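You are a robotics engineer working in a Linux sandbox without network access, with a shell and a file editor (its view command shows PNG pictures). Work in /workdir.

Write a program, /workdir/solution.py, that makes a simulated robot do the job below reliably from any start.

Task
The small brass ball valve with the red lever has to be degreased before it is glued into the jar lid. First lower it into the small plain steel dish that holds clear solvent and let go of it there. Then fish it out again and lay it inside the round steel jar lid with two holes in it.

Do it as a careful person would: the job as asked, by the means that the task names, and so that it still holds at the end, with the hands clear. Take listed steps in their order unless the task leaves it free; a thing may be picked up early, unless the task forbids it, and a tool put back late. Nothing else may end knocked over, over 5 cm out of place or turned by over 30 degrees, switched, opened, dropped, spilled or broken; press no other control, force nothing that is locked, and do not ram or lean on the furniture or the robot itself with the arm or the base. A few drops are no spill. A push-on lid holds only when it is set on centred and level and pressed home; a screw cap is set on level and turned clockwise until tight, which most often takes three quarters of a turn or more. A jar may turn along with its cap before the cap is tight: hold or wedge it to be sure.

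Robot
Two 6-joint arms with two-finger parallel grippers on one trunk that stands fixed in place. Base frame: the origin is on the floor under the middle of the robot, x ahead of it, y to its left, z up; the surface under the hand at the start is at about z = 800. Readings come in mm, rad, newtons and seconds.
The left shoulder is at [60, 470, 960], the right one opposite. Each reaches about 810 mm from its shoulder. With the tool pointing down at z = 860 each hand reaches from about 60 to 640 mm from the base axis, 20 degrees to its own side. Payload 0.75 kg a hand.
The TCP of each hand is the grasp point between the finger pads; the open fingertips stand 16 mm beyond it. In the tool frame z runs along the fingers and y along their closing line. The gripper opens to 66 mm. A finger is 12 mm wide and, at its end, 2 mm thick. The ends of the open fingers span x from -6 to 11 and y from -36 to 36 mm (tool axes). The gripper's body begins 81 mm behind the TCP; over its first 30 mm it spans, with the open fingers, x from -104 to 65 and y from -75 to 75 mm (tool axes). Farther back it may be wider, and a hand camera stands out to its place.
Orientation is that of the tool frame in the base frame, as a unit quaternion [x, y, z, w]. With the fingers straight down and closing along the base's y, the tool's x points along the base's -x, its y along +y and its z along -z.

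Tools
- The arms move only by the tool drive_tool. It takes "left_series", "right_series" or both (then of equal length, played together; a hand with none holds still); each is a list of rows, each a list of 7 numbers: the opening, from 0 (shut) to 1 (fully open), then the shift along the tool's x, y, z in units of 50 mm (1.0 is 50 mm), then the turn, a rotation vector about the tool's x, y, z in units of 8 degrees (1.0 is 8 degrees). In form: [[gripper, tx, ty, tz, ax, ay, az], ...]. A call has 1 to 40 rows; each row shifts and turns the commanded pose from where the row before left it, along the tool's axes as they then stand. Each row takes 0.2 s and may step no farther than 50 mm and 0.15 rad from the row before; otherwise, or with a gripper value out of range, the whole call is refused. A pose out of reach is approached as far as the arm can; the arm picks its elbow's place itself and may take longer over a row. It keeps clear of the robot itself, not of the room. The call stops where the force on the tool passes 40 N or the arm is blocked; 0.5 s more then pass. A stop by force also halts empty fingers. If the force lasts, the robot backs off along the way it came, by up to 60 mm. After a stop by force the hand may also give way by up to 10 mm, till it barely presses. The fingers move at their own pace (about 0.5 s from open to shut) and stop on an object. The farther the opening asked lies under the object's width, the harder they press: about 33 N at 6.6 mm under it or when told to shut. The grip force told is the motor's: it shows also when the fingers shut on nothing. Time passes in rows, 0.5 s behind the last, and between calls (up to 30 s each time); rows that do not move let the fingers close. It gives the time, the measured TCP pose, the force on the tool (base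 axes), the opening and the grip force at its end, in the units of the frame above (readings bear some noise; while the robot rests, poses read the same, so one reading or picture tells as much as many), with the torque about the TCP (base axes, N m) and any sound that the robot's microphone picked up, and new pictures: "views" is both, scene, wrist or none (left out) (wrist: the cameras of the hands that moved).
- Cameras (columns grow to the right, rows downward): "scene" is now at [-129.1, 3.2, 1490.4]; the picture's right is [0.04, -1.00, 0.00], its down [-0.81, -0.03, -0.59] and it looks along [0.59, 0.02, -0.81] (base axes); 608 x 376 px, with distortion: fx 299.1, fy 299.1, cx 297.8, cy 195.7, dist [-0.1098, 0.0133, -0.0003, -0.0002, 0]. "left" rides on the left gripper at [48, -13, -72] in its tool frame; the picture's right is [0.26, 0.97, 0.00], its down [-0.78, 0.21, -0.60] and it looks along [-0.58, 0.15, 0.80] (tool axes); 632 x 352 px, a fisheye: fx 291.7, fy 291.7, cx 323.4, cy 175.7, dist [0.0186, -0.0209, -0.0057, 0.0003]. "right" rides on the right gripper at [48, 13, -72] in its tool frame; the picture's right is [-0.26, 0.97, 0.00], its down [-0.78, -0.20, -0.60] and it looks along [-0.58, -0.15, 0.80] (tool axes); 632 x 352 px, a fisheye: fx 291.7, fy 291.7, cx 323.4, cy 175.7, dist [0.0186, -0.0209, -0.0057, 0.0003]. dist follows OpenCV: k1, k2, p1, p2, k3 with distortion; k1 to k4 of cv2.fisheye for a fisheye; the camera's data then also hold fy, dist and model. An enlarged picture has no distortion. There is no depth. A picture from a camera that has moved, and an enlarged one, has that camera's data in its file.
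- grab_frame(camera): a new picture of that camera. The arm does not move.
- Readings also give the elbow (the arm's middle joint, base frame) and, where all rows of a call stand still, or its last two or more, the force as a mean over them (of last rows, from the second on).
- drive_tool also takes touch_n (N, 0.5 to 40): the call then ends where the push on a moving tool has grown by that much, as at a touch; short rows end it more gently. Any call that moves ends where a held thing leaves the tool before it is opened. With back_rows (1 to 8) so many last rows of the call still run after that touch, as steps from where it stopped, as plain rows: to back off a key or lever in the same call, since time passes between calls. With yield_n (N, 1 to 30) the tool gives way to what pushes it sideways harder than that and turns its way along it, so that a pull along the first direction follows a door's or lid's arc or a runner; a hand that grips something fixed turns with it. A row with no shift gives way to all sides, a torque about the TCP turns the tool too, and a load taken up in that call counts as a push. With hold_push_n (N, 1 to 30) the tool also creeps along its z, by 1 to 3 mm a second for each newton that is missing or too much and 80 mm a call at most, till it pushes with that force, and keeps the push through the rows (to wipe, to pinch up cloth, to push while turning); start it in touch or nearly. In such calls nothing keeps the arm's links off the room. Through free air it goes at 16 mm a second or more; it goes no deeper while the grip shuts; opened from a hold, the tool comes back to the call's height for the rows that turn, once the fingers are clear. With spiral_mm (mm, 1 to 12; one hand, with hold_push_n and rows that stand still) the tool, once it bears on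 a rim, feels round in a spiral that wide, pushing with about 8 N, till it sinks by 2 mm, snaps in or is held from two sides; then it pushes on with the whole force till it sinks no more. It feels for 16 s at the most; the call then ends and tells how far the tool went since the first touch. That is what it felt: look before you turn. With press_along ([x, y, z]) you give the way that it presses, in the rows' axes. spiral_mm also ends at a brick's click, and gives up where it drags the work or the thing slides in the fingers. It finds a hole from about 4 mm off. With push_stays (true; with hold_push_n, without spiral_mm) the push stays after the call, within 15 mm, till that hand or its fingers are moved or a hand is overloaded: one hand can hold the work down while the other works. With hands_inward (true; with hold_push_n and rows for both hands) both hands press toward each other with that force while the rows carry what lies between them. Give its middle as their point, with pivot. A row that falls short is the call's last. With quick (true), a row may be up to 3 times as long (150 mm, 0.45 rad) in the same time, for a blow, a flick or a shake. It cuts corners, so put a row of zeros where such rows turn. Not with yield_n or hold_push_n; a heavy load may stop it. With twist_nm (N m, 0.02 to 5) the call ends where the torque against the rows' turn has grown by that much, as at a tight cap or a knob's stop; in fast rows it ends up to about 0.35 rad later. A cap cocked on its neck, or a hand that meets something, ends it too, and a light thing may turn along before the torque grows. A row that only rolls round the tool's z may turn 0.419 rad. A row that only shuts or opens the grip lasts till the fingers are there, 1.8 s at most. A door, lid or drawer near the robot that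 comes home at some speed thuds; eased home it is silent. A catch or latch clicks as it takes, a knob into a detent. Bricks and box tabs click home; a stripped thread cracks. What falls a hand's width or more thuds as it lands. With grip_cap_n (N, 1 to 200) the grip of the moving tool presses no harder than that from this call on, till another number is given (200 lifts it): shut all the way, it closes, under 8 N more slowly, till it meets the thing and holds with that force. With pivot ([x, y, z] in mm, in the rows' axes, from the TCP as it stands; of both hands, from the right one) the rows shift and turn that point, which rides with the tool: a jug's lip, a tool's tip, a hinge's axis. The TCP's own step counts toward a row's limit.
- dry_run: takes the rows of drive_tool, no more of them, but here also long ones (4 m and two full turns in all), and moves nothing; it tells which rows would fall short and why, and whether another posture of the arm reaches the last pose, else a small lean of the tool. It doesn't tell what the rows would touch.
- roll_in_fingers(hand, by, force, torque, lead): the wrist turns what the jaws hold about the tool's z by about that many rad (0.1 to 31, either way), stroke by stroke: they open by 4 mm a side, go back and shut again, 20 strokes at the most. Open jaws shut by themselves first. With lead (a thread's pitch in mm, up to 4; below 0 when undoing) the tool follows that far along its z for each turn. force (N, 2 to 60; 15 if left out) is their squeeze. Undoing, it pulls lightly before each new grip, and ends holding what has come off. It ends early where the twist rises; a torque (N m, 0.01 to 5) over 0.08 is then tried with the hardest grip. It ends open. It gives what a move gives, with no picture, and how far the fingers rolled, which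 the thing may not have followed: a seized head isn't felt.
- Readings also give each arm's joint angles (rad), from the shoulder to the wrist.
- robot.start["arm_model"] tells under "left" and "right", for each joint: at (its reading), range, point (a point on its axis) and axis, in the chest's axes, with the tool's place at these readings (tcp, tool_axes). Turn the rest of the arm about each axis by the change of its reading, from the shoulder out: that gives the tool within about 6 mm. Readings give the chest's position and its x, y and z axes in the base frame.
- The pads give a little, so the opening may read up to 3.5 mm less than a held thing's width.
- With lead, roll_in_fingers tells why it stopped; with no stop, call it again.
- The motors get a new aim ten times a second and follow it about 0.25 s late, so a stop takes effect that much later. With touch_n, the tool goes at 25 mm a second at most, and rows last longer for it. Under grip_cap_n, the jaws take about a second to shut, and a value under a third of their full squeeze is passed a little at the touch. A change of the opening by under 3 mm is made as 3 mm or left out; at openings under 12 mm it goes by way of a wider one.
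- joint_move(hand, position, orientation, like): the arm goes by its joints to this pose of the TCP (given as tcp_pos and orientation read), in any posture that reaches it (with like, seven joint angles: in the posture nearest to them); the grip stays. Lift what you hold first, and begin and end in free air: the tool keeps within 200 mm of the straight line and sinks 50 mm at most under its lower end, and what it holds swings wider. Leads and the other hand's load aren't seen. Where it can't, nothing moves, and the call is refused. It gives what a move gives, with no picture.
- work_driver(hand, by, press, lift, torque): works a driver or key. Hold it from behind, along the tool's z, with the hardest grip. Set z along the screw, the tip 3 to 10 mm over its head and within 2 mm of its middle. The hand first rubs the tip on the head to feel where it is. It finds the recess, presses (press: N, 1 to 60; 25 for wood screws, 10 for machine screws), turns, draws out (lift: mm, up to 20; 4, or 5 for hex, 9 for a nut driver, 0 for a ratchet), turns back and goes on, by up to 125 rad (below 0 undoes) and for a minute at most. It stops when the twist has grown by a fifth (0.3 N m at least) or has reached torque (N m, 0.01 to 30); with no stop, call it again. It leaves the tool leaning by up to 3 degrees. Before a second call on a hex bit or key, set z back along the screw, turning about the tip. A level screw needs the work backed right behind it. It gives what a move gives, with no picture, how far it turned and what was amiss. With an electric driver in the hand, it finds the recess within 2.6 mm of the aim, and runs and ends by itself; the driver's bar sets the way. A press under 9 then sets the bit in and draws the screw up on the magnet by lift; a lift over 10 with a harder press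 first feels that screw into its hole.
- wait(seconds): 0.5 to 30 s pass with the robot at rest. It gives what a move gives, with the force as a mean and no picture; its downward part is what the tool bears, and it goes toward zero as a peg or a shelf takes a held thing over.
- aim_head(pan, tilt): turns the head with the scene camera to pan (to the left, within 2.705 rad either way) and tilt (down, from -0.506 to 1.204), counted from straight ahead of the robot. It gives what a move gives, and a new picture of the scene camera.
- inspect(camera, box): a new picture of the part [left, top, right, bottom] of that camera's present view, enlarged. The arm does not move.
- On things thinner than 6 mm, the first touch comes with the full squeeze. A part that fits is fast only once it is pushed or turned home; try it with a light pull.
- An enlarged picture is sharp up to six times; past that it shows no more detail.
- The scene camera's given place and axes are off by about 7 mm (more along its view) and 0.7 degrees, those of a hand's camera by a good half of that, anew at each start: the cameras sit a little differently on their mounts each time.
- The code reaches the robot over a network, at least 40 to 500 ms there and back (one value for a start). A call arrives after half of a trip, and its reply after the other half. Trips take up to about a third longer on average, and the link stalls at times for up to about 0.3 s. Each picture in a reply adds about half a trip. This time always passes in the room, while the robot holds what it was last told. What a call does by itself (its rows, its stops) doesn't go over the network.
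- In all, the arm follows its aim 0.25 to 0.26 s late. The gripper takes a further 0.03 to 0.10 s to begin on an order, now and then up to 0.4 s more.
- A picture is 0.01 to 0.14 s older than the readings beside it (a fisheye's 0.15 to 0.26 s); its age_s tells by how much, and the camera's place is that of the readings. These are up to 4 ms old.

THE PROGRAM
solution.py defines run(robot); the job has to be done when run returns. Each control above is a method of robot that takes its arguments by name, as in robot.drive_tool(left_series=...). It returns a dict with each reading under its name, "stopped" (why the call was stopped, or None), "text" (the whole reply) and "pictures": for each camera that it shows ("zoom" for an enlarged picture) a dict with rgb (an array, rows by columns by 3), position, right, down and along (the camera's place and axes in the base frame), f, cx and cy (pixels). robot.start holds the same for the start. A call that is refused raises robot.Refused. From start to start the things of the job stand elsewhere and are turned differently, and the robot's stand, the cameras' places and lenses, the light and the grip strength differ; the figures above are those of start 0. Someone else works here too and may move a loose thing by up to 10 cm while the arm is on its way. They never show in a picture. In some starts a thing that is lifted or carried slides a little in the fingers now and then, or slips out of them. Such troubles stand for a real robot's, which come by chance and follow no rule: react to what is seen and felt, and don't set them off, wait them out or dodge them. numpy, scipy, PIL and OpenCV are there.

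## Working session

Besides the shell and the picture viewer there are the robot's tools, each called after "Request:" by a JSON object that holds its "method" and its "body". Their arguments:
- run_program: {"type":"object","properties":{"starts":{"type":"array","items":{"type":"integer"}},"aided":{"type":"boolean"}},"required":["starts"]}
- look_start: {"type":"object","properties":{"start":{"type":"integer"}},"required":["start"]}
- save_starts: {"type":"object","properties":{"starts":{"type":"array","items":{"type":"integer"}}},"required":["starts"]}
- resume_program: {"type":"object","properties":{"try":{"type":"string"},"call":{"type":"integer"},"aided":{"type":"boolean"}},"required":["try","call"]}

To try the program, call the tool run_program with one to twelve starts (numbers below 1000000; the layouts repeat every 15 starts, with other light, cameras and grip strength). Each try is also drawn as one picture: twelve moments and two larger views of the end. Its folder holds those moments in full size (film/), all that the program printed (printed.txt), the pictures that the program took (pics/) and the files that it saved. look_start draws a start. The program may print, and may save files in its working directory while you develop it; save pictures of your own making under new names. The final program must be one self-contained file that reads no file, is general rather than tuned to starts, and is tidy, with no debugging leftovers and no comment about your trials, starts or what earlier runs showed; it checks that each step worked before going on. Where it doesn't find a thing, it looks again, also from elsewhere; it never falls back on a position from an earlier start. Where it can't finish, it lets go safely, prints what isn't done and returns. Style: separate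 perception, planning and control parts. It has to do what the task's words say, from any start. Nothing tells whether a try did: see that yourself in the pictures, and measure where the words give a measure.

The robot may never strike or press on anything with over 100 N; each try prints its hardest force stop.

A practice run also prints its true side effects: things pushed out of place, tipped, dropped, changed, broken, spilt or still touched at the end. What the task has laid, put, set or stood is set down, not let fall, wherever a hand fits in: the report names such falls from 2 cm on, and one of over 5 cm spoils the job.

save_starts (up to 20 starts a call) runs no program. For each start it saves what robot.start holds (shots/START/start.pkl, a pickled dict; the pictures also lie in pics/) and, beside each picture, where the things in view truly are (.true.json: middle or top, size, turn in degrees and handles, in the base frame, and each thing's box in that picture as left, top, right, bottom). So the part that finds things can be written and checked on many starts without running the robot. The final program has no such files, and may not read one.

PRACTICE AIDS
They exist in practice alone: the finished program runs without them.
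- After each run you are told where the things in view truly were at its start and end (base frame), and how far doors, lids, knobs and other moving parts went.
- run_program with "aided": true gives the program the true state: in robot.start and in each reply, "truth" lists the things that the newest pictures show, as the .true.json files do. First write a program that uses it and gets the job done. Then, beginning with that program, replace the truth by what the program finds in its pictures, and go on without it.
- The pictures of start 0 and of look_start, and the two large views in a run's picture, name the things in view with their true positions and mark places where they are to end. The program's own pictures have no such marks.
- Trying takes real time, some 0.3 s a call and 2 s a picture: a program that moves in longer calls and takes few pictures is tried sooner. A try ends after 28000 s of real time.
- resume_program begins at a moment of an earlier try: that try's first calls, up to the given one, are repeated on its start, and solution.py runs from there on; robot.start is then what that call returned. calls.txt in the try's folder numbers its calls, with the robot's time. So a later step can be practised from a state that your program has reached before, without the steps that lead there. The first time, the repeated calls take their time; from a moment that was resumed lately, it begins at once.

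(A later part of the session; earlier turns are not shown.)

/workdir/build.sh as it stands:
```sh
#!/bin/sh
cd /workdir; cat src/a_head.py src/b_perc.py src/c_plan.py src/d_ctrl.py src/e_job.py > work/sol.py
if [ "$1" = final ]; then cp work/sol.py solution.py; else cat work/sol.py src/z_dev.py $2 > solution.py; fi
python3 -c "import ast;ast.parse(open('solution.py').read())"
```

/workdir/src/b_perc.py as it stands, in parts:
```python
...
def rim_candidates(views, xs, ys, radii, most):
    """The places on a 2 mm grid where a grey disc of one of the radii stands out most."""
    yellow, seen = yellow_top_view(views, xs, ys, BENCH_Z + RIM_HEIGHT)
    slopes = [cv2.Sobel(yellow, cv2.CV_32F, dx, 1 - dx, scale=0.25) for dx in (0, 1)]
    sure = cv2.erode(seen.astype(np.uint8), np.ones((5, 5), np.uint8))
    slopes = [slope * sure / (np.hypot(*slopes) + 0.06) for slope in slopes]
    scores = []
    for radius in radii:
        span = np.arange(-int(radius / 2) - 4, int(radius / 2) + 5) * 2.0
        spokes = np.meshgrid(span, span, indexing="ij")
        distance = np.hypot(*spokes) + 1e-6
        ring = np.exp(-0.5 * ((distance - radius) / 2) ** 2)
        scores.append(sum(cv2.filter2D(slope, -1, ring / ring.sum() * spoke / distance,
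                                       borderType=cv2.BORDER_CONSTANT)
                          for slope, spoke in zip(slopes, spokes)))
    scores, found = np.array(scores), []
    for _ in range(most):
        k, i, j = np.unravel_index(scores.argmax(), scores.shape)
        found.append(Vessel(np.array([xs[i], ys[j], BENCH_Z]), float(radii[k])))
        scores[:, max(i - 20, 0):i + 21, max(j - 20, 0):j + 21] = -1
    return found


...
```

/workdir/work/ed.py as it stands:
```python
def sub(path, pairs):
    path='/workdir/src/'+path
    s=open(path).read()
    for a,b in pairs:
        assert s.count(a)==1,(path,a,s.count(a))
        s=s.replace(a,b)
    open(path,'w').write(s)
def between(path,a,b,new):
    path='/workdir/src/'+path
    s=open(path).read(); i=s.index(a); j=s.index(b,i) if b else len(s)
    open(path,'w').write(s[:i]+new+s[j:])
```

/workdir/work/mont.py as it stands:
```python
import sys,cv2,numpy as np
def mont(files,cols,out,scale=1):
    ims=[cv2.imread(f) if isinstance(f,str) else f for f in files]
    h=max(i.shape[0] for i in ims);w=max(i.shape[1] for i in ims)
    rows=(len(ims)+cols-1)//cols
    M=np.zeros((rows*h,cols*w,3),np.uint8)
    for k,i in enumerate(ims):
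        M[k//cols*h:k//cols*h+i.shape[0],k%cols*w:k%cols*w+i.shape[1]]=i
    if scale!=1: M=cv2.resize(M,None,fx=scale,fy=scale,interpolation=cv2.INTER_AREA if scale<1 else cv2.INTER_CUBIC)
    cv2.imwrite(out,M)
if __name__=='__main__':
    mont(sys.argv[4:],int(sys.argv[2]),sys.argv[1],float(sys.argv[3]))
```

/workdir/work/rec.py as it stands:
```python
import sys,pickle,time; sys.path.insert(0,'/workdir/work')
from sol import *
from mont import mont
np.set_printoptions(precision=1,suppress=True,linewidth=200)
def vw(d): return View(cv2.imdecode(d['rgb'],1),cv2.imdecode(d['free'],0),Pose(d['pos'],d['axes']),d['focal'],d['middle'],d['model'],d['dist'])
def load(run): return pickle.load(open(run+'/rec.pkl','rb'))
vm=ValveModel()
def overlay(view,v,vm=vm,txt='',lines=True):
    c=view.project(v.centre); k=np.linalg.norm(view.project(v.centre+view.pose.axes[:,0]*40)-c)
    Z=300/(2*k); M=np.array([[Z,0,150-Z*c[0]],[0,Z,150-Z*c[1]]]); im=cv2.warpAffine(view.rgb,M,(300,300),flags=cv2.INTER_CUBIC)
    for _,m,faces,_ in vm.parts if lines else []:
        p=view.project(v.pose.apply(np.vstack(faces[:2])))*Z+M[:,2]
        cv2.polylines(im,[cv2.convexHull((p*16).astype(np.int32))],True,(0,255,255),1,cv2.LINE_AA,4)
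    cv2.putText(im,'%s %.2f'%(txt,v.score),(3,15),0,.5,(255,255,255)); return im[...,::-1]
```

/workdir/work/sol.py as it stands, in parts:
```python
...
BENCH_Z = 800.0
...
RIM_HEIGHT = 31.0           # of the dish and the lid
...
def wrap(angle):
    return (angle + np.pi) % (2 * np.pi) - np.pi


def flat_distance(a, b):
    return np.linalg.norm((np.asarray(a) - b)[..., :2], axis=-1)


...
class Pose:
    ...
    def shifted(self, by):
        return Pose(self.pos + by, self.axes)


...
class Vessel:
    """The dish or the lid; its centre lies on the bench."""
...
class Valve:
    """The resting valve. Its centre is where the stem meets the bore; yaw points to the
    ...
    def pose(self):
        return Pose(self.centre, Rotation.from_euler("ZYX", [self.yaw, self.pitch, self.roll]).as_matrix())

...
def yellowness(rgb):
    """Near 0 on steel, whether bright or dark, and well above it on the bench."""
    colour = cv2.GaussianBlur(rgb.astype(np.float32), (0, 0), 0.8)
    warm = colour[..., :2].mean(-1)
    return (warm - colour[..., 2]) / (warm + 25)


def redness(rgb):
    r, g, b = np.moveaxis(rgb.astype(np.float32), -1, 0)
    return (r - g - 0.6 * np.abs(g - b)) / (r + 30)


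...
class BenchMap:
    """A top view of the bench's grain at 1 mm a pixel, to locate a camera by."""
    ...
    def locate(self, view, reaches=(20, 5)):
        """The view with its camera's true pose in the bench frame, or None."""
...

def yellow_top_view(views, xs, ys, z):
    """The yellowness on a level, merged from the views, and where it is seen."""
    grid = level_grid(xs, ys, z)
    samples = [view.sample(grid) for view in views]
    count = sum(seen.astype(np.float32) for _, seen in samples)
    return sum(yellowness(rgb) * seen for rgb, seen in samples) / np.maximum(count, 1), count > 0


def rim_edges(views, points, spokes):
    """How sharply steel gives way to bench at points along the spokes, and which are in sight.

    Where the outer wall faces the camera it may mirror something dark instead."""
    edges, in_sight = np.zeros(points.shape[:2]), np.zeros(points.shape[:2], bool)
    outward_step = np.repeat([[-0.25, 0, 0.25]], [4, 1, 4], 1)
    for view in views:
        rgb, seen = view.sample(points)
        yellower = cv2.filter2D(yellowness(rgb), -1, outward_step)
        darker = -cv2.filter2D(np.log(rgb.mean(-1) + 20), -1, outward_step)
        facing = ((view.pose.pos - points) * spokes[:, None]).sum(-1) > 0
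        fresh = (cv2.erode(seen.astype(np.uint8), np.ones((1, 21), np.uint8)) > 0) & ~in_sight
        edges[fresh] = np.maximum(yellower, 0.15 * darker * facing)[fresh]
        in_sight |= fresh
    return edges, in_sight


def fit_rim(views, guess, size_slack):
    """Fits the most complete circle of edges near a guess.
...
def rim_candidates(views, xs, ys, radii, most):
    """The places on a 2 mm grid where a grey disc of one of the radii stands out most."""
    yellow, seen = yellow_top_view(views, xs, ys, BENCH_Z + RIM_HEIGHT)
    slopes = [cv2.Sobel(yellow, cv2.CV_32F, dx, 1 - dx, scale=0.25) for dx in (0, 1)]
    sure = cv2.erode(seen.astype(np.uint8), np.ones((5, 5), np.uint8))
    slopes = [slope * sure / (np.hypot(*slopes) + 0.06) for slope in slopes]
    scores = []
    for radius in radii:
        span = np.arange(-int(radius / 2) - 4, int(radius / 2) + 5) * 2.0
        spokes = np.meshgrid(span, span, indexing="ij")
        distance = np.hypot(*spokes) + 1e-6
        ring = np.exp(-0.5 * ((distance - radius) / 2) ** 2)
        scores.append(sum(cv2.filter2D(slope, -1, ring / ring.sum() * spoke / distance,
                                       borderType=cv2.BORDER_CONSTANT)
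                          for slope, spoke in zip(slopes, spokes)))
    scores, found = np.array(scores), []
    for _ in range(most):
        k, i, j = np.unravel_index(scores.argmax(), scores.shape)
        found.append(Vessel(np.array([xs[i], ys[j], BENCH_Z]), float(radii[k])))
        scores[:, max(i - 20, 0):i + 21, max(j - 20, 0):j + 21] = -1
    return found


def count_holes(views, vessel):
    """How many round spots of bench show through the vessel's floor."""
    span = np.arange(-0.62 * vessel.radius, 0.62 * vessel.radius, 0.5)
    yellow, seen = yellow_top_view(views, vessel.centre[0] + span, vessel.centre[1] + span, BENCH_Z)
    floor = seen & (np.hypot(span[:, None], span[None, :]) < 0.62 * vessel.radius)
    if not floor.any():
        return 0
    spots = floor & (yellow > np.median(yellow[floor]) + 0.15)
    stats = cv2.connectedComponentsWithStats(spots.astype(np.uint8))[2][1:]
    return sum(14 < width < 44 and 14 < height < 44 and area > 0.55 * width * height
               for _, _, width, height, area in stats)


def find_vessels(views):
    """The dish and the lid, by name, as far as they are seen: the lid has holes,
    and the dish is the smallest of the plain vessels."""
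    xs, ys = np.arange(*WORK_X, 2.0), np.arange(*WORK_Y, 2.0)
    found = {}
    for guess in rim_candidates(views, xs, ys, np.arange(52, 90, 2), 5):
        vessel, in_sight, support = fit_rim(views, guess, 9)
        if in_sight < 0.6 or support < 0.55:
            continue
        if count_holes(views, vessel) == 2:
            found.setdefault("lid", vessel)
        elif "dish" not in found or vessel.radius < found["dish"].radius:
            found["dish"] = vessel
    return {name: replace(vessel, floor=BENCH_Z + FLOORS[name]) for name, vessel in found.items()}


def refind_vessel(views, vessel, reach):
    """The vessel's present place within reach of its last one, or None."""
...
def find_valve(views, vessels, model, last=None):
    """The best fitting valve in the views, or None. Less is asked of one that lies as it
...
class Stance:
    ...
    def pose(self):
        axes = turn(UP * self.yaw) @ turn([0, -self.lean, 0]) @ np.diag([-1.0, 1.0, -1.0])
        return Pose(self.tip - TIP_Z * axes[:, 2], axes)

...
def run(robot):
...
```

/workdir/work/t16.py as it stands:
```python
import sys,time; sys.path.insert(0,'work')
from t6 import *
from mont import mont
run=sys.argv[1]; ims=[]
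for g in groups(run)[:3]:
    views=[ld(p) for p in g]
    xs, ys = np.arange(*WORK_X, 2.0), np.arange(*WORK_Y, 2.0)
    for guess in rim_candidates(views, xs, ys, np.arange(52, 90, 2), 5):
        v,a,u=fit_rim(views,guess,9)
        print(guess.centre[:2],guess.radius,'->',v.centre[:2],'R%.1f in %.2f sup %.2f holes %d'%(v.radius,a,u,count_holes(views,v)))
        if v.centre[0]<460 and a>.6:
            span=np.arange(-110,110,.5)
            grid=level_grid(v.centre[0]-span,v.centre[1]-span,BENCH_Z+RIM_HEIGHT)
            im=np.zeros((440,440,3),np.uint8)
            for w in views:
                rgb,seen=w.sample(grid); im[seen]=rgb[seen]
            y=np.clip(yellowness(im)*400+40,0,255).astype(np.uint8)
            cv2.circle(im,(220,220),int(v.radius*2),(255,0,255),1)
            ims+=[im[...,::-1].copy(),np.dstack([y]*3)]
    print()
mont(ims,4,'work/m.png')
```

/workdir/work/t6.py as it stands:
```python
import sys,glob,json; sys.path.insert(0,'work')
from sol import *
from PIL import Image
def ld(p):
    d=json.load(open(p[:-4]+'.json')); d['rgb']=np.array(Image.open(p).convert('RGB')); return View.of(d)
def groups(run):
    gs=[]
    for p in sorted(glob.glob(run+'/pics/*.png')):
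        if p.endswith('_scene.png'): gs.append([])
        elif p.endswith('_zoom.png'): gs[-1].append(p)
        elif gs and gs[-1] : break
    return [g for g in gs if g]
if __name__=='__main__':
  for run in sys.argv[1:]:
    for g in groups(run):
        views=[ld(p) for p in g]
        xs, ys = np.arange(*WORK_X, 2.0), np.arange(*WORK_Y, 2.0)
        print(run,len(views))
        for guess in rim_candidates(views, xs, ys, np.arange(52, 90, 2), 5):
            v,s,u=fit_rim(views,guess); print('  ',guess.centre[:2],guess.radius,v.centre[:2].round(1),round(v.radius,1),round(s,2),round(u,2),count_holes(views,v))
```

```bash
cd /workdir && cp work/sol.py work/sol_prev.py && cat > work/e4.py <<'EOF'
import sys; sys.path.insert(0,'/workdir/work')
from ed import *
sub('b_perc.py',[
('''    """Near 0 on steel, whether bright or dark, and well above it on the bench."""
''','''    """Low on steel, whether bright or dark, and well above it on the bench."""
'''),
('''def redness(rgb):''','''def benchness(rgb):
    """The yellowness, with plain steel and the white glare on it made alike."""
    return np.maximum(yellowness(rgb), 0.15)


def redness(rgb):'''),
('''def yellow_top_view(views, xs, ys, z):
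    """The yellowness on a level,''','''def top_view(views, xs, ys, z):
    """The benchness on a level,'''),
('return sum(yellowness(rgb) * seen for','return sum(benchness(rgb) * seen for'),
('cv2.filter2D(yellowness(rgb), -1, outward_step)','cv2.filter2D(benchness(rgb), -1, outward_step)'),
('yellow, seen = yellow_top_view(views, xs, ys,','yellow, seen = top_view(views, xs, ys,'),
('yellow, seen = yellow_top_view(views, vessel','yellow, seen = top_view(views, vessel'),
('''    spots = floor & (yellow > np.median(yellow[floor]) + 0.15)
''','''    steel, bench = np.percentile(yellow[floor], [50, 99])
    spots = floor & (yellow > steel + max(0.55 * (bench - steel), 0.1))
'''),
('''        if count_holes(views, vessel) == 2:
            found.setdefault("lid", vessel)
        elif "dish" not in found or vessel.radius < found["dish"].radius:
''','''        holes = count_holes(views, vessel)
        if holes == 2:
            found.setdefault("lid", vessel)
        elif holes == 0 and ("dish" not in found or vessel.radius < found["dish"].radius):
'''),
])
EOF
python3 work/e4.py && ./build.sh && cat > work/t18.py <<'EOF'
import sys,glob; sys.path.insert(0,'work')
from rec import *
import t6, sol_prev, sol
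from multiprocessing import Pool
def cast(v,g):
    f=v.rgb.astype(np.float32); out=f*np.array(g,np.float32)
    sat=np.clip((f.min(-1,keepdims=True)-240)/12,0,1)
    return replace(v,rgb=np.clip(out*(1-sat)+255*sat,0,255).astype(np.uint8))
def norm(views):
    c=np.vstack([v.rgb[::8,::8].reshape(-1,3) for v in views]).astype(float); y=(c[:,:2].mean(1)-c[:,2])/(c[:,:2].mean(1)+25)
    return np.median(c[(y>.3)&(c[:,1]>.8*c[:,0])],0)
def target(views,w,rg,bw):
    return np.array([2*w*rg/(1+rg),2*w/(1+rg),w*bw])/norm(views)
CASES=[None,(225,1.17,.39),(225,.97,.56),(125,1.17,.39),(125,.97,.56)]
def f(run):
    if run.endswith('6392'): views=[t6.ld(p) for p in t6.groups(run)[2]]
    else: views=[vw(d) for d in [r for r in load(run) if r['kind']=='valve'][0]['views']]
    s='%-14s %s'%(run[5:],norm(views)); ref=None
    for c in CASES:
        vs=views if c is None else [cast(v,target(views,*c)) for v in views]
        s+=' |'
        for m in (sol,sol_prev):
            r=m.find_vessels(vs); ref=ref or r
            s+=' '+''.join('-' if k not in r else 'X' if k not in ref or flat_distance(r[k].centre,ref[k].centre)+abs(r[k].radius-ref[k].radius)>1.5 else '.' for k in ('dish','lid'))
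            if m is sol: s+='%.2f'%min([fit_rim(vs,v,3)[2] for v in r.values()],default=0)
    return s
if __name__=='__main__':
  with Pool(2) as p:
    for s in p.imap(f,sys.argv[1:]): print(s,flush=True)
EOF
time python3 work/t18.py runs/020_* runs/013_*
```

```text
020_start1037  [152. 139.  68.] | ..0.86 .. | ..0.85 X- | ..0.79 .. | ..0.93 .. | ..0.78 ..
020_start10736 [168. 160.  76.] | ..0.93 .. | ..0.93 .- | ..0.90 .. | ..0.93 .. | ..0.86 ..
020_start11847 [134. 131.  63.] | ..0.74 .. | ..0.88 X- | ..0.65 .. | ..0.93 .. | ..0.63 ..
020_start12958 [176. 162.  82.] | ..0.90 .. | ..0.93 .- | ..0.79 .. | ..0.93 .. | ..0.78 ..
020_start2048  [156. 144.  69.] | ..0.91 .. | ..0.91 X- | ..0.83 .. | ..0.93 .. | ..0.73 ..
020_start3059  [181. 168.  81.] | ..0.92 .. | ..0.91 X- | ..0.82 .. | ..0.94 .. | ..0.70 ..
020_start4170  [155. 153.  76.] | ..0.81 .. | ..0.93 .- | ..0.58 .. | ..0.94 .. | ..0.57 ..
020_start5281  [179. 163.  75.] | ..0.92 .. | ..0.91 .X | ..0.73 .. | ..0.94 .. | ..0.71 ..
020_start6392  [211. 189.  84.] | ..0.88 X- | ..0.88 X- | ..0.81 .. | ..0.89 X- | ..0.81 ..
020_start7403  [162. 150.  73.] | ..0.90 .. | ..0.92 .- | ..0.74 .. | ..0.96 .. | ..0.71 ..
020_start8514  [172. 166.  85.] | ..0.92 .. | ..0.93 .- | ..0.92 .. | ..0.93 .. | ..0.91 ..
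020_start9625  [169. 164.  75.] | ..0.91 .. | ..0.88 .- | ..0.72 .. | ..0.93 .. | .-0.92 ..
013_start21    [153. 149.  73.] | ..0.90 .. | ..0.93 .- | ..0.81 .. | ..0.92 .. | ..0.76 ..
013_start26    [191. 178.  84.] | ..0.95 .. | ..0.94 X- | ..0.89 .. | ..0.94 .. | ..0.85 ..
013_start27    [166. 146.  66.] | ..0.83 .. | ..0.83 .- | ..0.69 .. | ..0.85 .. | .X0.68 ..
013_start28    [185. 180.  93.] | ..0.83 .. | ..0.93 .- | ..0.78 .. | ..0.93 .. | ..0.78 ..
013_start29    [142. 131.  58.] | ..0.93 .. | ..0.80 .- | X.0.57 .. | ..0.92 .. | -.0.72 ..
013_start30    [141. 144.  74.] | ..0.61 .. | X.0.92 X- | ..0.57 .. | ..0.93 .. | ..0.57 ..
013_start31    [171. 167.  85.] | ..0.86 .. | ..0.94 .- | ..0.70 .. | ..0.96 .. | ..0.65 ..
013_start32    [200. 184.  96.] | ..0.83 .. | ..0.88 .- | ..0.80 .. | ..0.93 .- | ..0.77 ..
013_start33    [169. 160.  76.] | ..0.94 .. | ..0.93 .- | ..0.95 .. | ..0.95 .. | ..0.92 ..
013_start34    [159. 151.  72.] | ..0.93 .. | ..0.95 .- | ..0.84 .. | ..0.91 .. | ..0.78 ..
013_start35    [192. 181.  87.] | ..0.93 .. | ..0.93 .- | ..0.93 .. | ..0.93 .. | ..0.88 ..
013_start36    [121. 110.  49.] | ..0.94 .. | ..0.93 .. | ..0.90 .. | ..0.93 .. | ..0.89 ..
real	2m15.248s
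user	4m24.639s
sys	0m0.972s
```

```bash
cd /workdir && cat > work/e5.py <<'EOF'
import sys; sys.path.insert(0,'/workdir/work')
from ed import *
sub('b_perc.py',[
('''def benchness(rgb):
    """The yellowness, with plain steel and the white glare on it made alike."""
    return np.maximum(yellowness(rgb), 0.15)
''','''def without_glare(yellow, seen):
    """The yellowness of steel amid bench, with the white glare made like the plain steel."""
    return np.maximum(yellow, np.percentile(yellow[seen], 80) - 0.33) if seen.any() else yellow
'''),
('''def top_view(views, xs, ys, z):
    """The benchness on a level,''','''def yellow_top_view(views, xs, ys, z):
    """The yellowness on a level,'''),
('return sum(benchness(rgb) * seen for','return sum(yellowness(rgb) * seen for'),
('cv2.filter2D(benchness(rgb), -1, outward_step)','cv2.filter2D(without_glare(yellowness(rgb), seen), -1, outward_step)'),
('''yellow, seen = top_view(views, xs, ys, BENCH_Z + RIM_HEIGHT)
    slopes = [cv2.Sobel(yellow, ''','''yellow, seen = yellow_top_view(views, xs, ys, BENCH_Z + RIM_HEIGHT)
    slopes = [cv2.Sobel(without_glare(yellow, seen), '''),
('yellow, seen = top_view(views, vessel','yellow, seen = yellow_top_view(views, vessel'),
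('(yellow > steel + max(0.55 * (bench - steel), 0.1))','(yellow > max(bench - 0.15, steel + 0.12))'),
])
EOF
python3 work/e5.py && ./build.sh && time python3 work/t18.py runs/020_* runs/013_*
```

```text
020_start1037  [152. 139.  68.] | ..0.86 .. | ..0.84 X- | ..0.88 .. | ..0.93 .. | ..0.87 ..
020_start10736 [168. 160.  76.] | ..0.93 .. | ..0.94 .- | ..0.92 .. | ..0.93 .. | ..0.93 ..
020_start11847 [134. 131.  63.] | ..0.93 .. | ..0.88 X- | ..0.89 .. | ..0.93 .. | ..0.94 ..
020_start12958 [176. 162.  82.] | ..0.93 .. | ..0.92 .- | ..0.93 .. | ..0.93 .. | ..0.93 ..
020_start2048  [156. 144.  69.] | ..0.91 .. | ..0.91 X- | ..0.89 .. | ..0.93 .. | ..0.90 ..
020_start3059  [181. 168.  81.] | ..0.92 .. | ..0.91 X- | ..0.91 .. | ..0.94 .. | ..0.89 ..
020_start4170  [155. 153.  76.] | ..0.93 .. | ..0.93 .- | ..0.94 .. | ..0.94 .. | ..0.94 ..
020_start5281  [179. 163.  75.] | ..0.92 .. | ..0.90 .X | ..0.92 .. | ..0.93 .. | ..0.90 ..
020_start6392  [211. 189.  84.] | ..0.88 X- | ..0.88 X- | ..0.91 .. | ..0.89 X- | ..0.89 ..
020_start7403  [162. 150.  73.] | ..0.91 .. | ..0.93 .- | ..0.89 .. | ..0.95 .. | ..0.88 ..
020_start8514  [172. 166.  85.] | ..0.93 .. | ..0.93 .- | ..0.93 .. | ..0.93 .. | ..0.93 ..
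020_start9625  [169. 164.  75.] | ..0.91 .. | ..0.88 .- | ..0.90 .. | ..0.93 .. | ..0.89 ..
013_start21    [153. 149.  73.] | ..0.93 .. | ..0.92 .- | ..0.88 .. | ..0.92 .. | ..0.87 ..
013_start26    [191. 178.  84.] | ..0.94 .. | ..0.95 X- | ..0.94 .. | ..0.94 .. | ..0.94 ..
013_start27    [166. 146.  66.] | ..0.83 .. | ..0.82 .- | ..0.86 .. | ..0.85 .. | ..0.83 ..
013_start28    [185. 180.  93.] | ..0.94 .. | ..0.93 .- | ..0.95 .. | ..0.93 .. | ..0.94 ..
013_start29    [142. 131.  58.] | ..0.93 .. | ..0.80 .- | ..0.87 .. | ..0.92 .. | ..0.89 ..
013_start30    [141. 144.  74.] | ..0.92 .. | ..0.92 X- | ..0.91 .. | ..0.93 .. | ..0.93 ..
013_start31    [171. 167.  85.] | ..0.90 .. | ..0.94 .- | ..0.90 .. | ..0.96 .. | ..0.89 ..
013_start32    [200. 184.  96.] | ..0.84 .. | ..0.91 .- | ..0.84 .. | ..0.93 .- | ..0.83 ..
013_start33    [169. 160.  76.] | ..0.93 .. | ..0.93 .- | ..0.95 .. | ..0.94 .. | ..0.94 ..
013_start34    [159. 151.  72.] | ..0.94 .. | ..0.94 .- | ..0.88 .. | ..0.91 .. | ..0.89 ..
013_start35    [192. 181.  87.] | ..0.94 .. | ..0.94 .- | ..0.93 .. | ..0.93 .. | ..0.94 ..
013_start36    [121. 110.  49.] | ..0.95 .. | ..0.93 .. | ..0.93 .. | ..0.94 .. | ..0.91 ..
real	2m20.407s
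user	4m35.011s
sys	0m0.891s
```

```bash
cd /workdir && cat > work/t19.py <<'EOF'
import sys,glob; sys.path.insert(0,'work')
from t18 import *
CW=[None,(250,1.2,.40),(250,.97,.57),(135,1.2,.40),(135,.97,.57)]
def g(run):
    R=load(run); vr=[r for r in R if r['kind']=='valve']
    tiles=[vw(d) for d in vr[1]['views']]; first=[vw(r['views'][0]) for r in R if r['kind']=='look'][:1]
    out=[]
    for cs,cw in zip(CASES,CW):
        gs=np.ones(3) if cs is None else target(tiles,*cs); gw=np.ones(3) if cw is None else target(first,*cw)
        bench=BenchMap([cast(v,gs) for v in tiles]); sv='';sr='';sl='';low=1
        for r in R:
            views=[cast(vw(d),gs if len(r['views'])>1 else gw) for d in r['views']]
            if r['kind']=='valve' and r['res'] and r is not vr[0]:
                ves=[Vessel(*x) for x in r['vessels']]
                last=r['last'] and Valve(*r['last'])
                v=find_valve(views,ves,vm,last or None)
                sv+='-' if v is None else 'X' if flat_distance(v.centre,r['res'][0])>2.5 or abs(wrap(v.yaw-r['res'][1]))>.15 else 'p' if v.pitch else '.'
                low=min(low,v.score if v else 1)
            elif r['kind']=='vessel':
                v=refind_vessel(views,Vessel(*r['last']),r['reach'])
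                sr+=('o' if v is None else '+') if r['res'] is None else '-' if v is None else 'X' if flat_distance(v.centre,r['res'])>2 else '.'
            elif r['kind']=='look':
                w=replace(views[0],pose=views[0].pose.shifted([4,-4,2])); l=bench.locate(w)
                sl+='-' if l is None else 'X' if np.linalg.norm(l.pose.pos-views[0].pose.pos)>2 else '.'
        out.append('%-14s %-18s V %s %.2f R %s L %s'%(run[5:],cw,sv,low,sr,sl))
    return '\n'.join(out)
if __name__=='__main__':
  with Pool(2) as p:
    for s in p.imap(g,sys.argv[1:]): print(s,flush=True)
EOF
time timeout 570 python3 work/t19.py runs/020_start1037 runs/020_start2048 runs/020_start3059 runs/020_start4170 runs/020_start7403 runs/020_start11847
```

```text
020_start1037  None               V .......... 0.57 R .......... L .............
020_start1037  (250, 1.2, 0.4)    V .......... 0.57 R .......... L .............
020_start1037  (250, 0.97, 0.57)  V .......... 0.54 R .......... L .........-.-.
020_start1037  (135, 1.2, 0.4)    V .......... 0.49 R .......... L .............
020_start1037  (135, 0.97, 0.57)  V .......... 0.53 R .......... L .........-...
020_start2048  None               V .......... 0.56 R .......... L .............
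020_start2048  (250, 1.2, 0.4)    V .......... 0.61 R .......... L .........X...
020_start2048  (250, 0.97, 0.57)  V .......... 0.58 R .......... L .........-...
020_start2048  (135, 1.2, 0.4)    V .......... 0.52 R .......... L .........-...
020_start2048  (135, 0.97, 0.57)  V .......... 0.56 R .......... L .........-...
020_start3059  None               V .........X 0.57 R .......... L .........-...
020_start3059  (250, 1.2, 0.4)    V .........X 0.57 R .......... L .........-...
020_start3059  (250, 0.97, 0.57)  V .........X 0.62 R .......... L .........-...
020_start3059  (135, 1.2, 0.4)    V .........X 0.46 R .......... L .........-...
020_start3059  (135, 0.97, 0.57)  V .......... 0.49 R .......... L .........-...
020_start4170  None               V .......... 0.49 R .......... L .............
020_start4170  (250, 1.2, 0.4)    V .......... 0.54 R .......X.. L .........-...
020_start4170  (250, 0.97, 0.57)  V .......... 0.53 R .......... L ............X
020_start4170  (135, 1.2, 0.4)    V .......... 0.41 R .X.....X.. L .............
020_start4170  (135, 0.97, 0.57)  V .......... 0.42 R .......... L .............
020_start7403  None               V .......... 0.52 R .......... L .............
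020_start7403  (250, 1.2, 0.4)    V .......... 0.56 R .......... L .............
020_start7403  (250, 0.97, 0.57)  V .......... 0.59 R .......... L .............
020_start7403  (135, 1.2, 0.4)    V .......... 0.44 R .......... L .............
020_start7403  (135, 0.97, 0.57)  V .......... 0.45 R .......... L .............
020_start11847 None               V .......... 0.53 R .......... L .............
020_start11847 (250, 1.2, 0.4)    V .......... 0.50 R .......... L .........-...
020_start11847 (250, 0.97, 0.57)  V .......... 0.48 R .......... L .....-...-...
020_start11847 (135, 1.2, 0.4)    V .......... 0.51 R .......... L .............
020_start11847 (135, 0.97, 0.57)  V .......... 0.53 R .......... L .............
real	8m18.577s
user	16m3.260s
sys	0m4.328s
```

Request:
{"method": "run_program", "body": {"starts": [6392,140,150,108,132,103,184,185,179,141,174,157]}}

```text
start 6392: the program ran to its end; ended at 138 s after 78 calls; force stops 0; side effects: none; picture: runs/026_start6392/film.png
truly, at the start (base frame, mm): 
truly, at the end (base frame, mm): brass ball valve middle [313.0, -43.0, 810.0], turned -87.0 degrees; steel solvent dish middle [408.0, 220.0, 816.0], turned -109.0 degrees; steel jar lid middle [320.0, -46.0, 815.0], turned -8.0 degrees; brass lock nut middle [446.0, 610.0, 803.0], turned -50.0 degrees; sandpaper scrap middle [479.0, 578.0, 801.0], its own corners [[437.0, 575.0, 800.0], [471.0, 537.0, 805.0], [520.0, 581.0, 802.0], [485.0, 620.0, 802.0]], 100% lying open; blue shop towel middle [605.0, -411.0, 811.0], its own corners [[544.0, -352.0, 803.0], [540.0, -363.0, 808.0], [524.0, -373.0, 810.0], [544.0, -352.0, 818.0]], 29% lying open; hand brush middle [547.0, -743.0, 818.0], turned -86.0 degrees
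truly, parts that move: red valve lever turns from 90 (shut) to 0 (open) degrees: 23.9 at the start, 23.9 to 23.9 on the way, 23.9 at the end
Done: the valve has been in the solvent and lies in the lid.

start 140: the program ran to its end; ended at 124 s after 77 calls; force stops 0; side effects: none; picture: runs/026_start140/film.png
truly, at the start (base frame, mm): 
truly, at the end (base frame, mm): brass ball valve middle [346.0, -41.0, 810.0], turned -98.0 degrees; steel solvent dish middle [445.0, 153.0, 816.0], turned 178.0 degrees; steel jar lid middle [350.0, -45.0, 815.0], turned -38.0 degrees; brass lock nut middle [495.0, 560.0, 803.0], turned -50.0 degrees; sandpaper scrap middle [528.0, 528.0, 801.0], its own corners [[487.0, 525.0, 800.0], [521.0, 487.0, 805.0], [570.0, 531.0, 802.0], [535.0, 570.0, 802.0]], 100% lying open
truly, parts that move: red valve lever turns from 90 (shut) to 0 (open) degrees: 24 at the start, 24 to 24 on the way, 24 at the end
Done: the valve has been in the solvent and lies in the lid.

start 150: the program ran to its end; ended at 10 s after 15 calls; force stops 0; side effects: none; picture: runs/026_start150/film.png
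truly, at the start (base frame, mm): 
truly, at the end (base frame, mm): 
Not done: find the valve, the dish and the lid; lower the valve into the solvent; lay it in the lid (the hand camera could not be calibrated).

start 108: the program ran to its end; ended at 132 s after 78 calls; force stops 0; side effects: none; picture: runs/026_start108/film.png
truly, at the start (base frame, mm): 
truly, at the end (base frame, mm): 
truly, parts that move: red valve lever turns from 90 (shut) to 0 (open) degrees: 24.3 at the start, 24.3 to 24.3 on the way, 24.3 at the end
Done: the valve has been in the solvent and lies in the lid.

start 132: the program ran to its end; ended at 146 s after 77 calls; force stops 0; side effects: none; picture: runs/026_start132/film.png
truly, at the start (base frame, mm): 
truly, at the end (base frame, mm): 
truly, parts that move: red valve lever turns from 90 (shut) to 0 (open) degrees: 24 at the start, 24 to 24 on the way, 24 at the end
Done: the valve has been in the solvent and lies in the lid.

start 103: the program ran to its end; ended at 144 s after 84 calls; force stops 0; side effects: none; picture: runs/026_start103/film.png
truly, at the start (base frame, mm): 
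truly, at the end (base frame, mm): 
Done: the valve has been in the solvent and lies in the lid.

start 184: the program ran to its end; ended at 128 s after 77 calls; force stops 0; side effects: none; picture: runs/026_start184/film.png
truly, at the start (base frame, mm): 
truly, at the end (base frame, mm): 
truly, parts that move: red valve lever turns from 90 (shut) to 0 (open) degrees: 24 at the start, 24 to 24 on the way, 24 at the end
Done: the valve has been in the solvent and lies in the lid.

start 185: the program ran to its end; ended at 127 s after 77 calls; force stops 0; side effects: none; picture: runs/026_start185/film.png
truly, at the start (base frame, mm): 
truly, at the end (base frame, mm): brass ball valve middle [347.0, -41.0, 810.0], turned -94.0 degrees; steel solvent dish middle [445.0, 153.0, 816.0], turned 178.0 degrees; steel jar lid middle [350.0, -45.0, 815.0], turned -38.0 degrees; brass lock nut middle [495.0, 560.0, 803.0], turned -50.0 degrees; sandpaper scrap middle [528.0, 528.0, 801.0], its own corners [[487.0, 525.0, 800.0], [521.0, 487.0, 805.0], [570.0, 531.0, 802.0], [535.0, 570.0, 802.0]], 100% lying open
truly, parts that move: red valve lever turns from 90 (shut) to 0 (open) degrees: 24 at the start, 24 to 24 on the way, 24 at the end
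Done: the valve has been in the solvent and lies in the lid.

start 179: the program ran to its end; ended at 146 s after 74 calls; force stops 0; side effects: none; picture: runs/026_start179/film.png
truly, at the start (base frame, mm): 
truly, at the end (base frame, mm): 
truly, parts that move: red valve lever turns from 90 (shut) to 0 (open) degrees: 24 at the start, 24 to 24 on the way, 24 at the end
Done: the valve has been in the solvent and lies in the lid.

start 141: the program ran to its end; ended at 144 s after 76 calls; force stops 0; side effects: none; picture: runs/026_start141/film.png
truly, at the start (base frame, mm): 
truly, at the end (base frame, mm): brass ball valve middle [279.0, -94.0, 810.0], turned -131.0 degrees; steel solvent dish middle [423.0, 133.0, 816.0], turned 61.0 degrees; steel jar lid middle [283.0, -101.0, 815.0], turned 73.0 degrees; brass lock nut middle [445.0, 560.0, 803.0], turned -50.0 degrees; sandpaper scrap middle [478.0, 528.0, 801.0], its own corners [[437.0, 525.0, 800.0], [471.0, 487.0, 805.0], [520.0, 531.0, 802.0], [485.0, 570.0, 802.0]], 100% lying open; blue shop towel middle [605.0, -461.0, 811.0], its own corners [[544.0, -401.0, 803.0], [540.0, -413.0, 808.0], [524.0, -423.0, 810.0], [544.0, -402.0, 818.0]], 29% lying open
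truly, parts that move: red valve lever turns from 90 (shut) to 0 (open) degrees: 24.1 at the start, 24.1 to 24.1 on the way, 24.1 at the end
Done: the valve has been in the solvent and lies in the lid.

start 174: the program ran to its end; ended at 131 s after 76 calls; force stops 0; side effects: none; picture: runs/026_start174/film.png
truly, at the start (base frame, mm): 
truly, at the end (base frame, mm): 
truly, parts that move: red valve lever turns from 90 (shut) to 0 (open) degrees: 23.9 at the start, 23.9 to 23.9 on the way, 23.9 at the end
Done: the valve has been in the solvent and lies in the lid.

start 157: the program ran to its end; ended at 129 s after 74 calls; force stops 0; side effects: none; picture: runs/026_start157/film.png
truly, at the start (base frame, mm): 
truly, at the end (base frame, mm): 
truly, parts that move: red valve lever turns from 90 (shut) to 0 (open) degrees: 23.9 at the start, 23.9 to 23.9 on the way, 23.9 at the end
Done: the valve has been in the solvent and lies in the lid.
```

```bash
cd /workdir && cut -c1-200 runs/026_start150/dev.txt; python3 work/summ.py runs/026_* | cut -c1-230; python3 work/t16.py runs/026_start150; head -14 runs/020_start4170/dev.txt | cut -c1-170
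```

```text
== survey
  #1 t=2 l 9 tip [ 299.7  520.6 1087.9] yaw -0 lean 0 gap 66.0 lag [ 0.2 -0.7 -2.8] F [ 4. -1.  8.] grip 0.1 
  #2 t=4 r 6 tip [ 302.7 -522.5 1084.2] yaw 0 lean -0 gap 66.0 lag [-2.8  2.4  0.9] F [12. -4.  6.] grip 0.0 
    vessels {'dish': (array([486.3, 306. ]), 67.9), 'lid': (array([350.8,  -1.3]), 78.1)}
    find_valve 12 [705.5 119.6 808.5] yaw 0 roll 6 pitch 0 score 0.66
== withdraw
026_start103 | survey pick >dish pick >lid Svalve withdraw | mountNone 0 of 2 minscore 0.57 Vnone 0 Rnone 0 locfail 0 Fmax 33 stops 0 moved None ('-10', '43') (('-8', '37'), ('-5', '15'))
026_start108 | survey pick >dish pick >lid Svalve withdraw | mountNone 0 of 2 minscore 0.62 Vnone 0 Rnone 0 locfail 1 Fmax 32 stops 0 moved None ('0', '33') (('-2', '33'), ('0', '15'))
026_start132 | survey pick >dish pick >lid Svalve withdraw | mountNone 1 of 3 minscore 0.57 Vnone 0 Rnone 0 locfail 1 Fmax 34 stops 0 moved None ('-8', '45') (('-8', '37'), ('-38', '19'))
026_start140 | survey pick >dish pick >lid Svalve withdraw | mountNone 0 of 2 minscore 0.53 Vnone 0 Rnone 0 locfail 1 Fmax 35 stops 0 moved None ('-6', '47') (('-8', '37'), ('-6', '15'))
026_start141 | survey pick >dish pick >lid Svalve withdraw | mountNone 0 of 2 minscore 0.48 Vnone 0 Rnone 0 locfail 0 Fmax 29 stops 0 moved None ('0', '35') (('-2', '33'), ('-38', '15'))
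026_start150 | survey withdraw | mountNone 0 of 0 minscore 0.66 Vnone 0 Rnone 0 locfail 0 Fmax 14 stops 0 moved None [] []
026_start157 | survey pick >dish pick >lid Svalve withdraw | mountNone 0 of 2 minscore 0.59 Vnone 0 Rnone 0 locfail 3 Fmax 36 stops 0 moved None ('-8', '43') (('-8', '37'), ('-68', '37'))
026_start174 | survey pick >dish pick >lid Svalve withdraw | mountNone 0 of 2 minscore 0.58 Vnone 0 Rnone 0 locfail 1 Fmax 32 stops 0 moved None ('0', '33') (('-2', '33'), ('2', '15'))
026_start179 | survey pick >dish pick >lid Svalve withdraw | mountNone 0 of 2 minscore 0.56 Vnone 0 Rnone 0 locfail 3 Fmax 36 stops 0 moved None ('2', '25') (('0', '25'), ('-36', '15'))
026_start184 | survey pick >dish pick >lid Svalve withdraw | mountNone 0 of 2 minscore 0.62 Vnone 0 Rnone 0 locfail 1 Fmax 33 stops 0 moved None ('0', '35') (('-2', '33'), ('-60', '25'))
026_start185 | survey pick >dish pick >lid Svalve withdraw | mountNone 0 of 2 minscore 0.54 Vnone 0 Rnone 0 locfail 1 Fmax 33 stops 0 moved None ('-8', '45') (('-8', '37'), ('-5', '15'))
026_start6392 | survey pick >dish pick >lid Svalve withdraw | mountNone 0 of 2 minscore 0.6 Vnone 0 Rnone 0 locfail 0 Fmax 32 stops 0 moved None ('0', '25') (('0', '25'), ('2', '15'))
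[486. 306.] 68.0 -> [486.28169264 306.03241886] R67.9 in 1.00 sup 0.88 holes 0
[350.  -2.] 78.0 -> [350.78029882  -1.3370158 ] R78.1 in 1.00 sup 0.94 holes 2
[ 656. -458.] 76.0 -> [ 653.6688549 -470.6446191] R79.0 in 1.00 sup 0.33 holes 0
[ 658. -414.] 68.0 -> [ 652.06064686 -419.87136283] R74.3 in 1.00 sup 0.30 holes 0
[310. 456.] 56.0 -> [498.67683192 431.19147264] R247.9 in 1.00 sup 0.13 holes 1

== survey
  #1 t=2 l 8 tip [ 303.4  521.4 1082.5] yaw 0 lean -0 gap 65.9 lag [-3.5 -1.3  2.5] F [10.  0.  7.] grip 0.0 
  #2 t=7 r 20 tip [ 296.8 -520.5 1082. ] yaw 0 lean 0 gap 65.9 lag [3.3 1.1 3. ] F [ -8.   3. -10.] grip 0.1 
    vessels {'dish': (array([455.6, 315.7]), 65.4), 'lid': (array([321.4,  17.9]), 74.9)}
    find_valve 12 [661.2 134.  808.5] yaw 0 roll 6 pitch 0 score 0.63
  #16 t=22 l 18 tip [486.3 233.5 900.5] yaw -15 lean 5 gap 65.9 lag [ 1.2 -2.4 -0.5] F [-15.   9.  -1.] grip 0.1 
    vessels {'dish': (array([457.3, 305.7]), 65.2), 'lid': (array([325.9,   8.5]), 75.3)}
    find_valve 12 [666.7 124.9 808.5] yaw 0 roll 6 pitch 0 score 0.63
    mount [ 47.  -16.  -74.7]
  #18 t=34 l 6 tip [430.9 154.  899.3] yaw -15 lean 6 gap 65.9 lag [ 0.7 -3.   0.7] F [-12.  12.  -2.] grip 0.0 
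    mount [ 46.6 -16.  -75. ]
    correct [-6.2  2.1 -2.7] [ 1.9 -1.9 -6. ] tip [425.2 156.4 896.6] yaw -21 lean 7 gap 65.9
== pick
    plan_grasp [670.3 119.5 806.2] yaw -8 lean 49 gap 47.0 w 27.0
```

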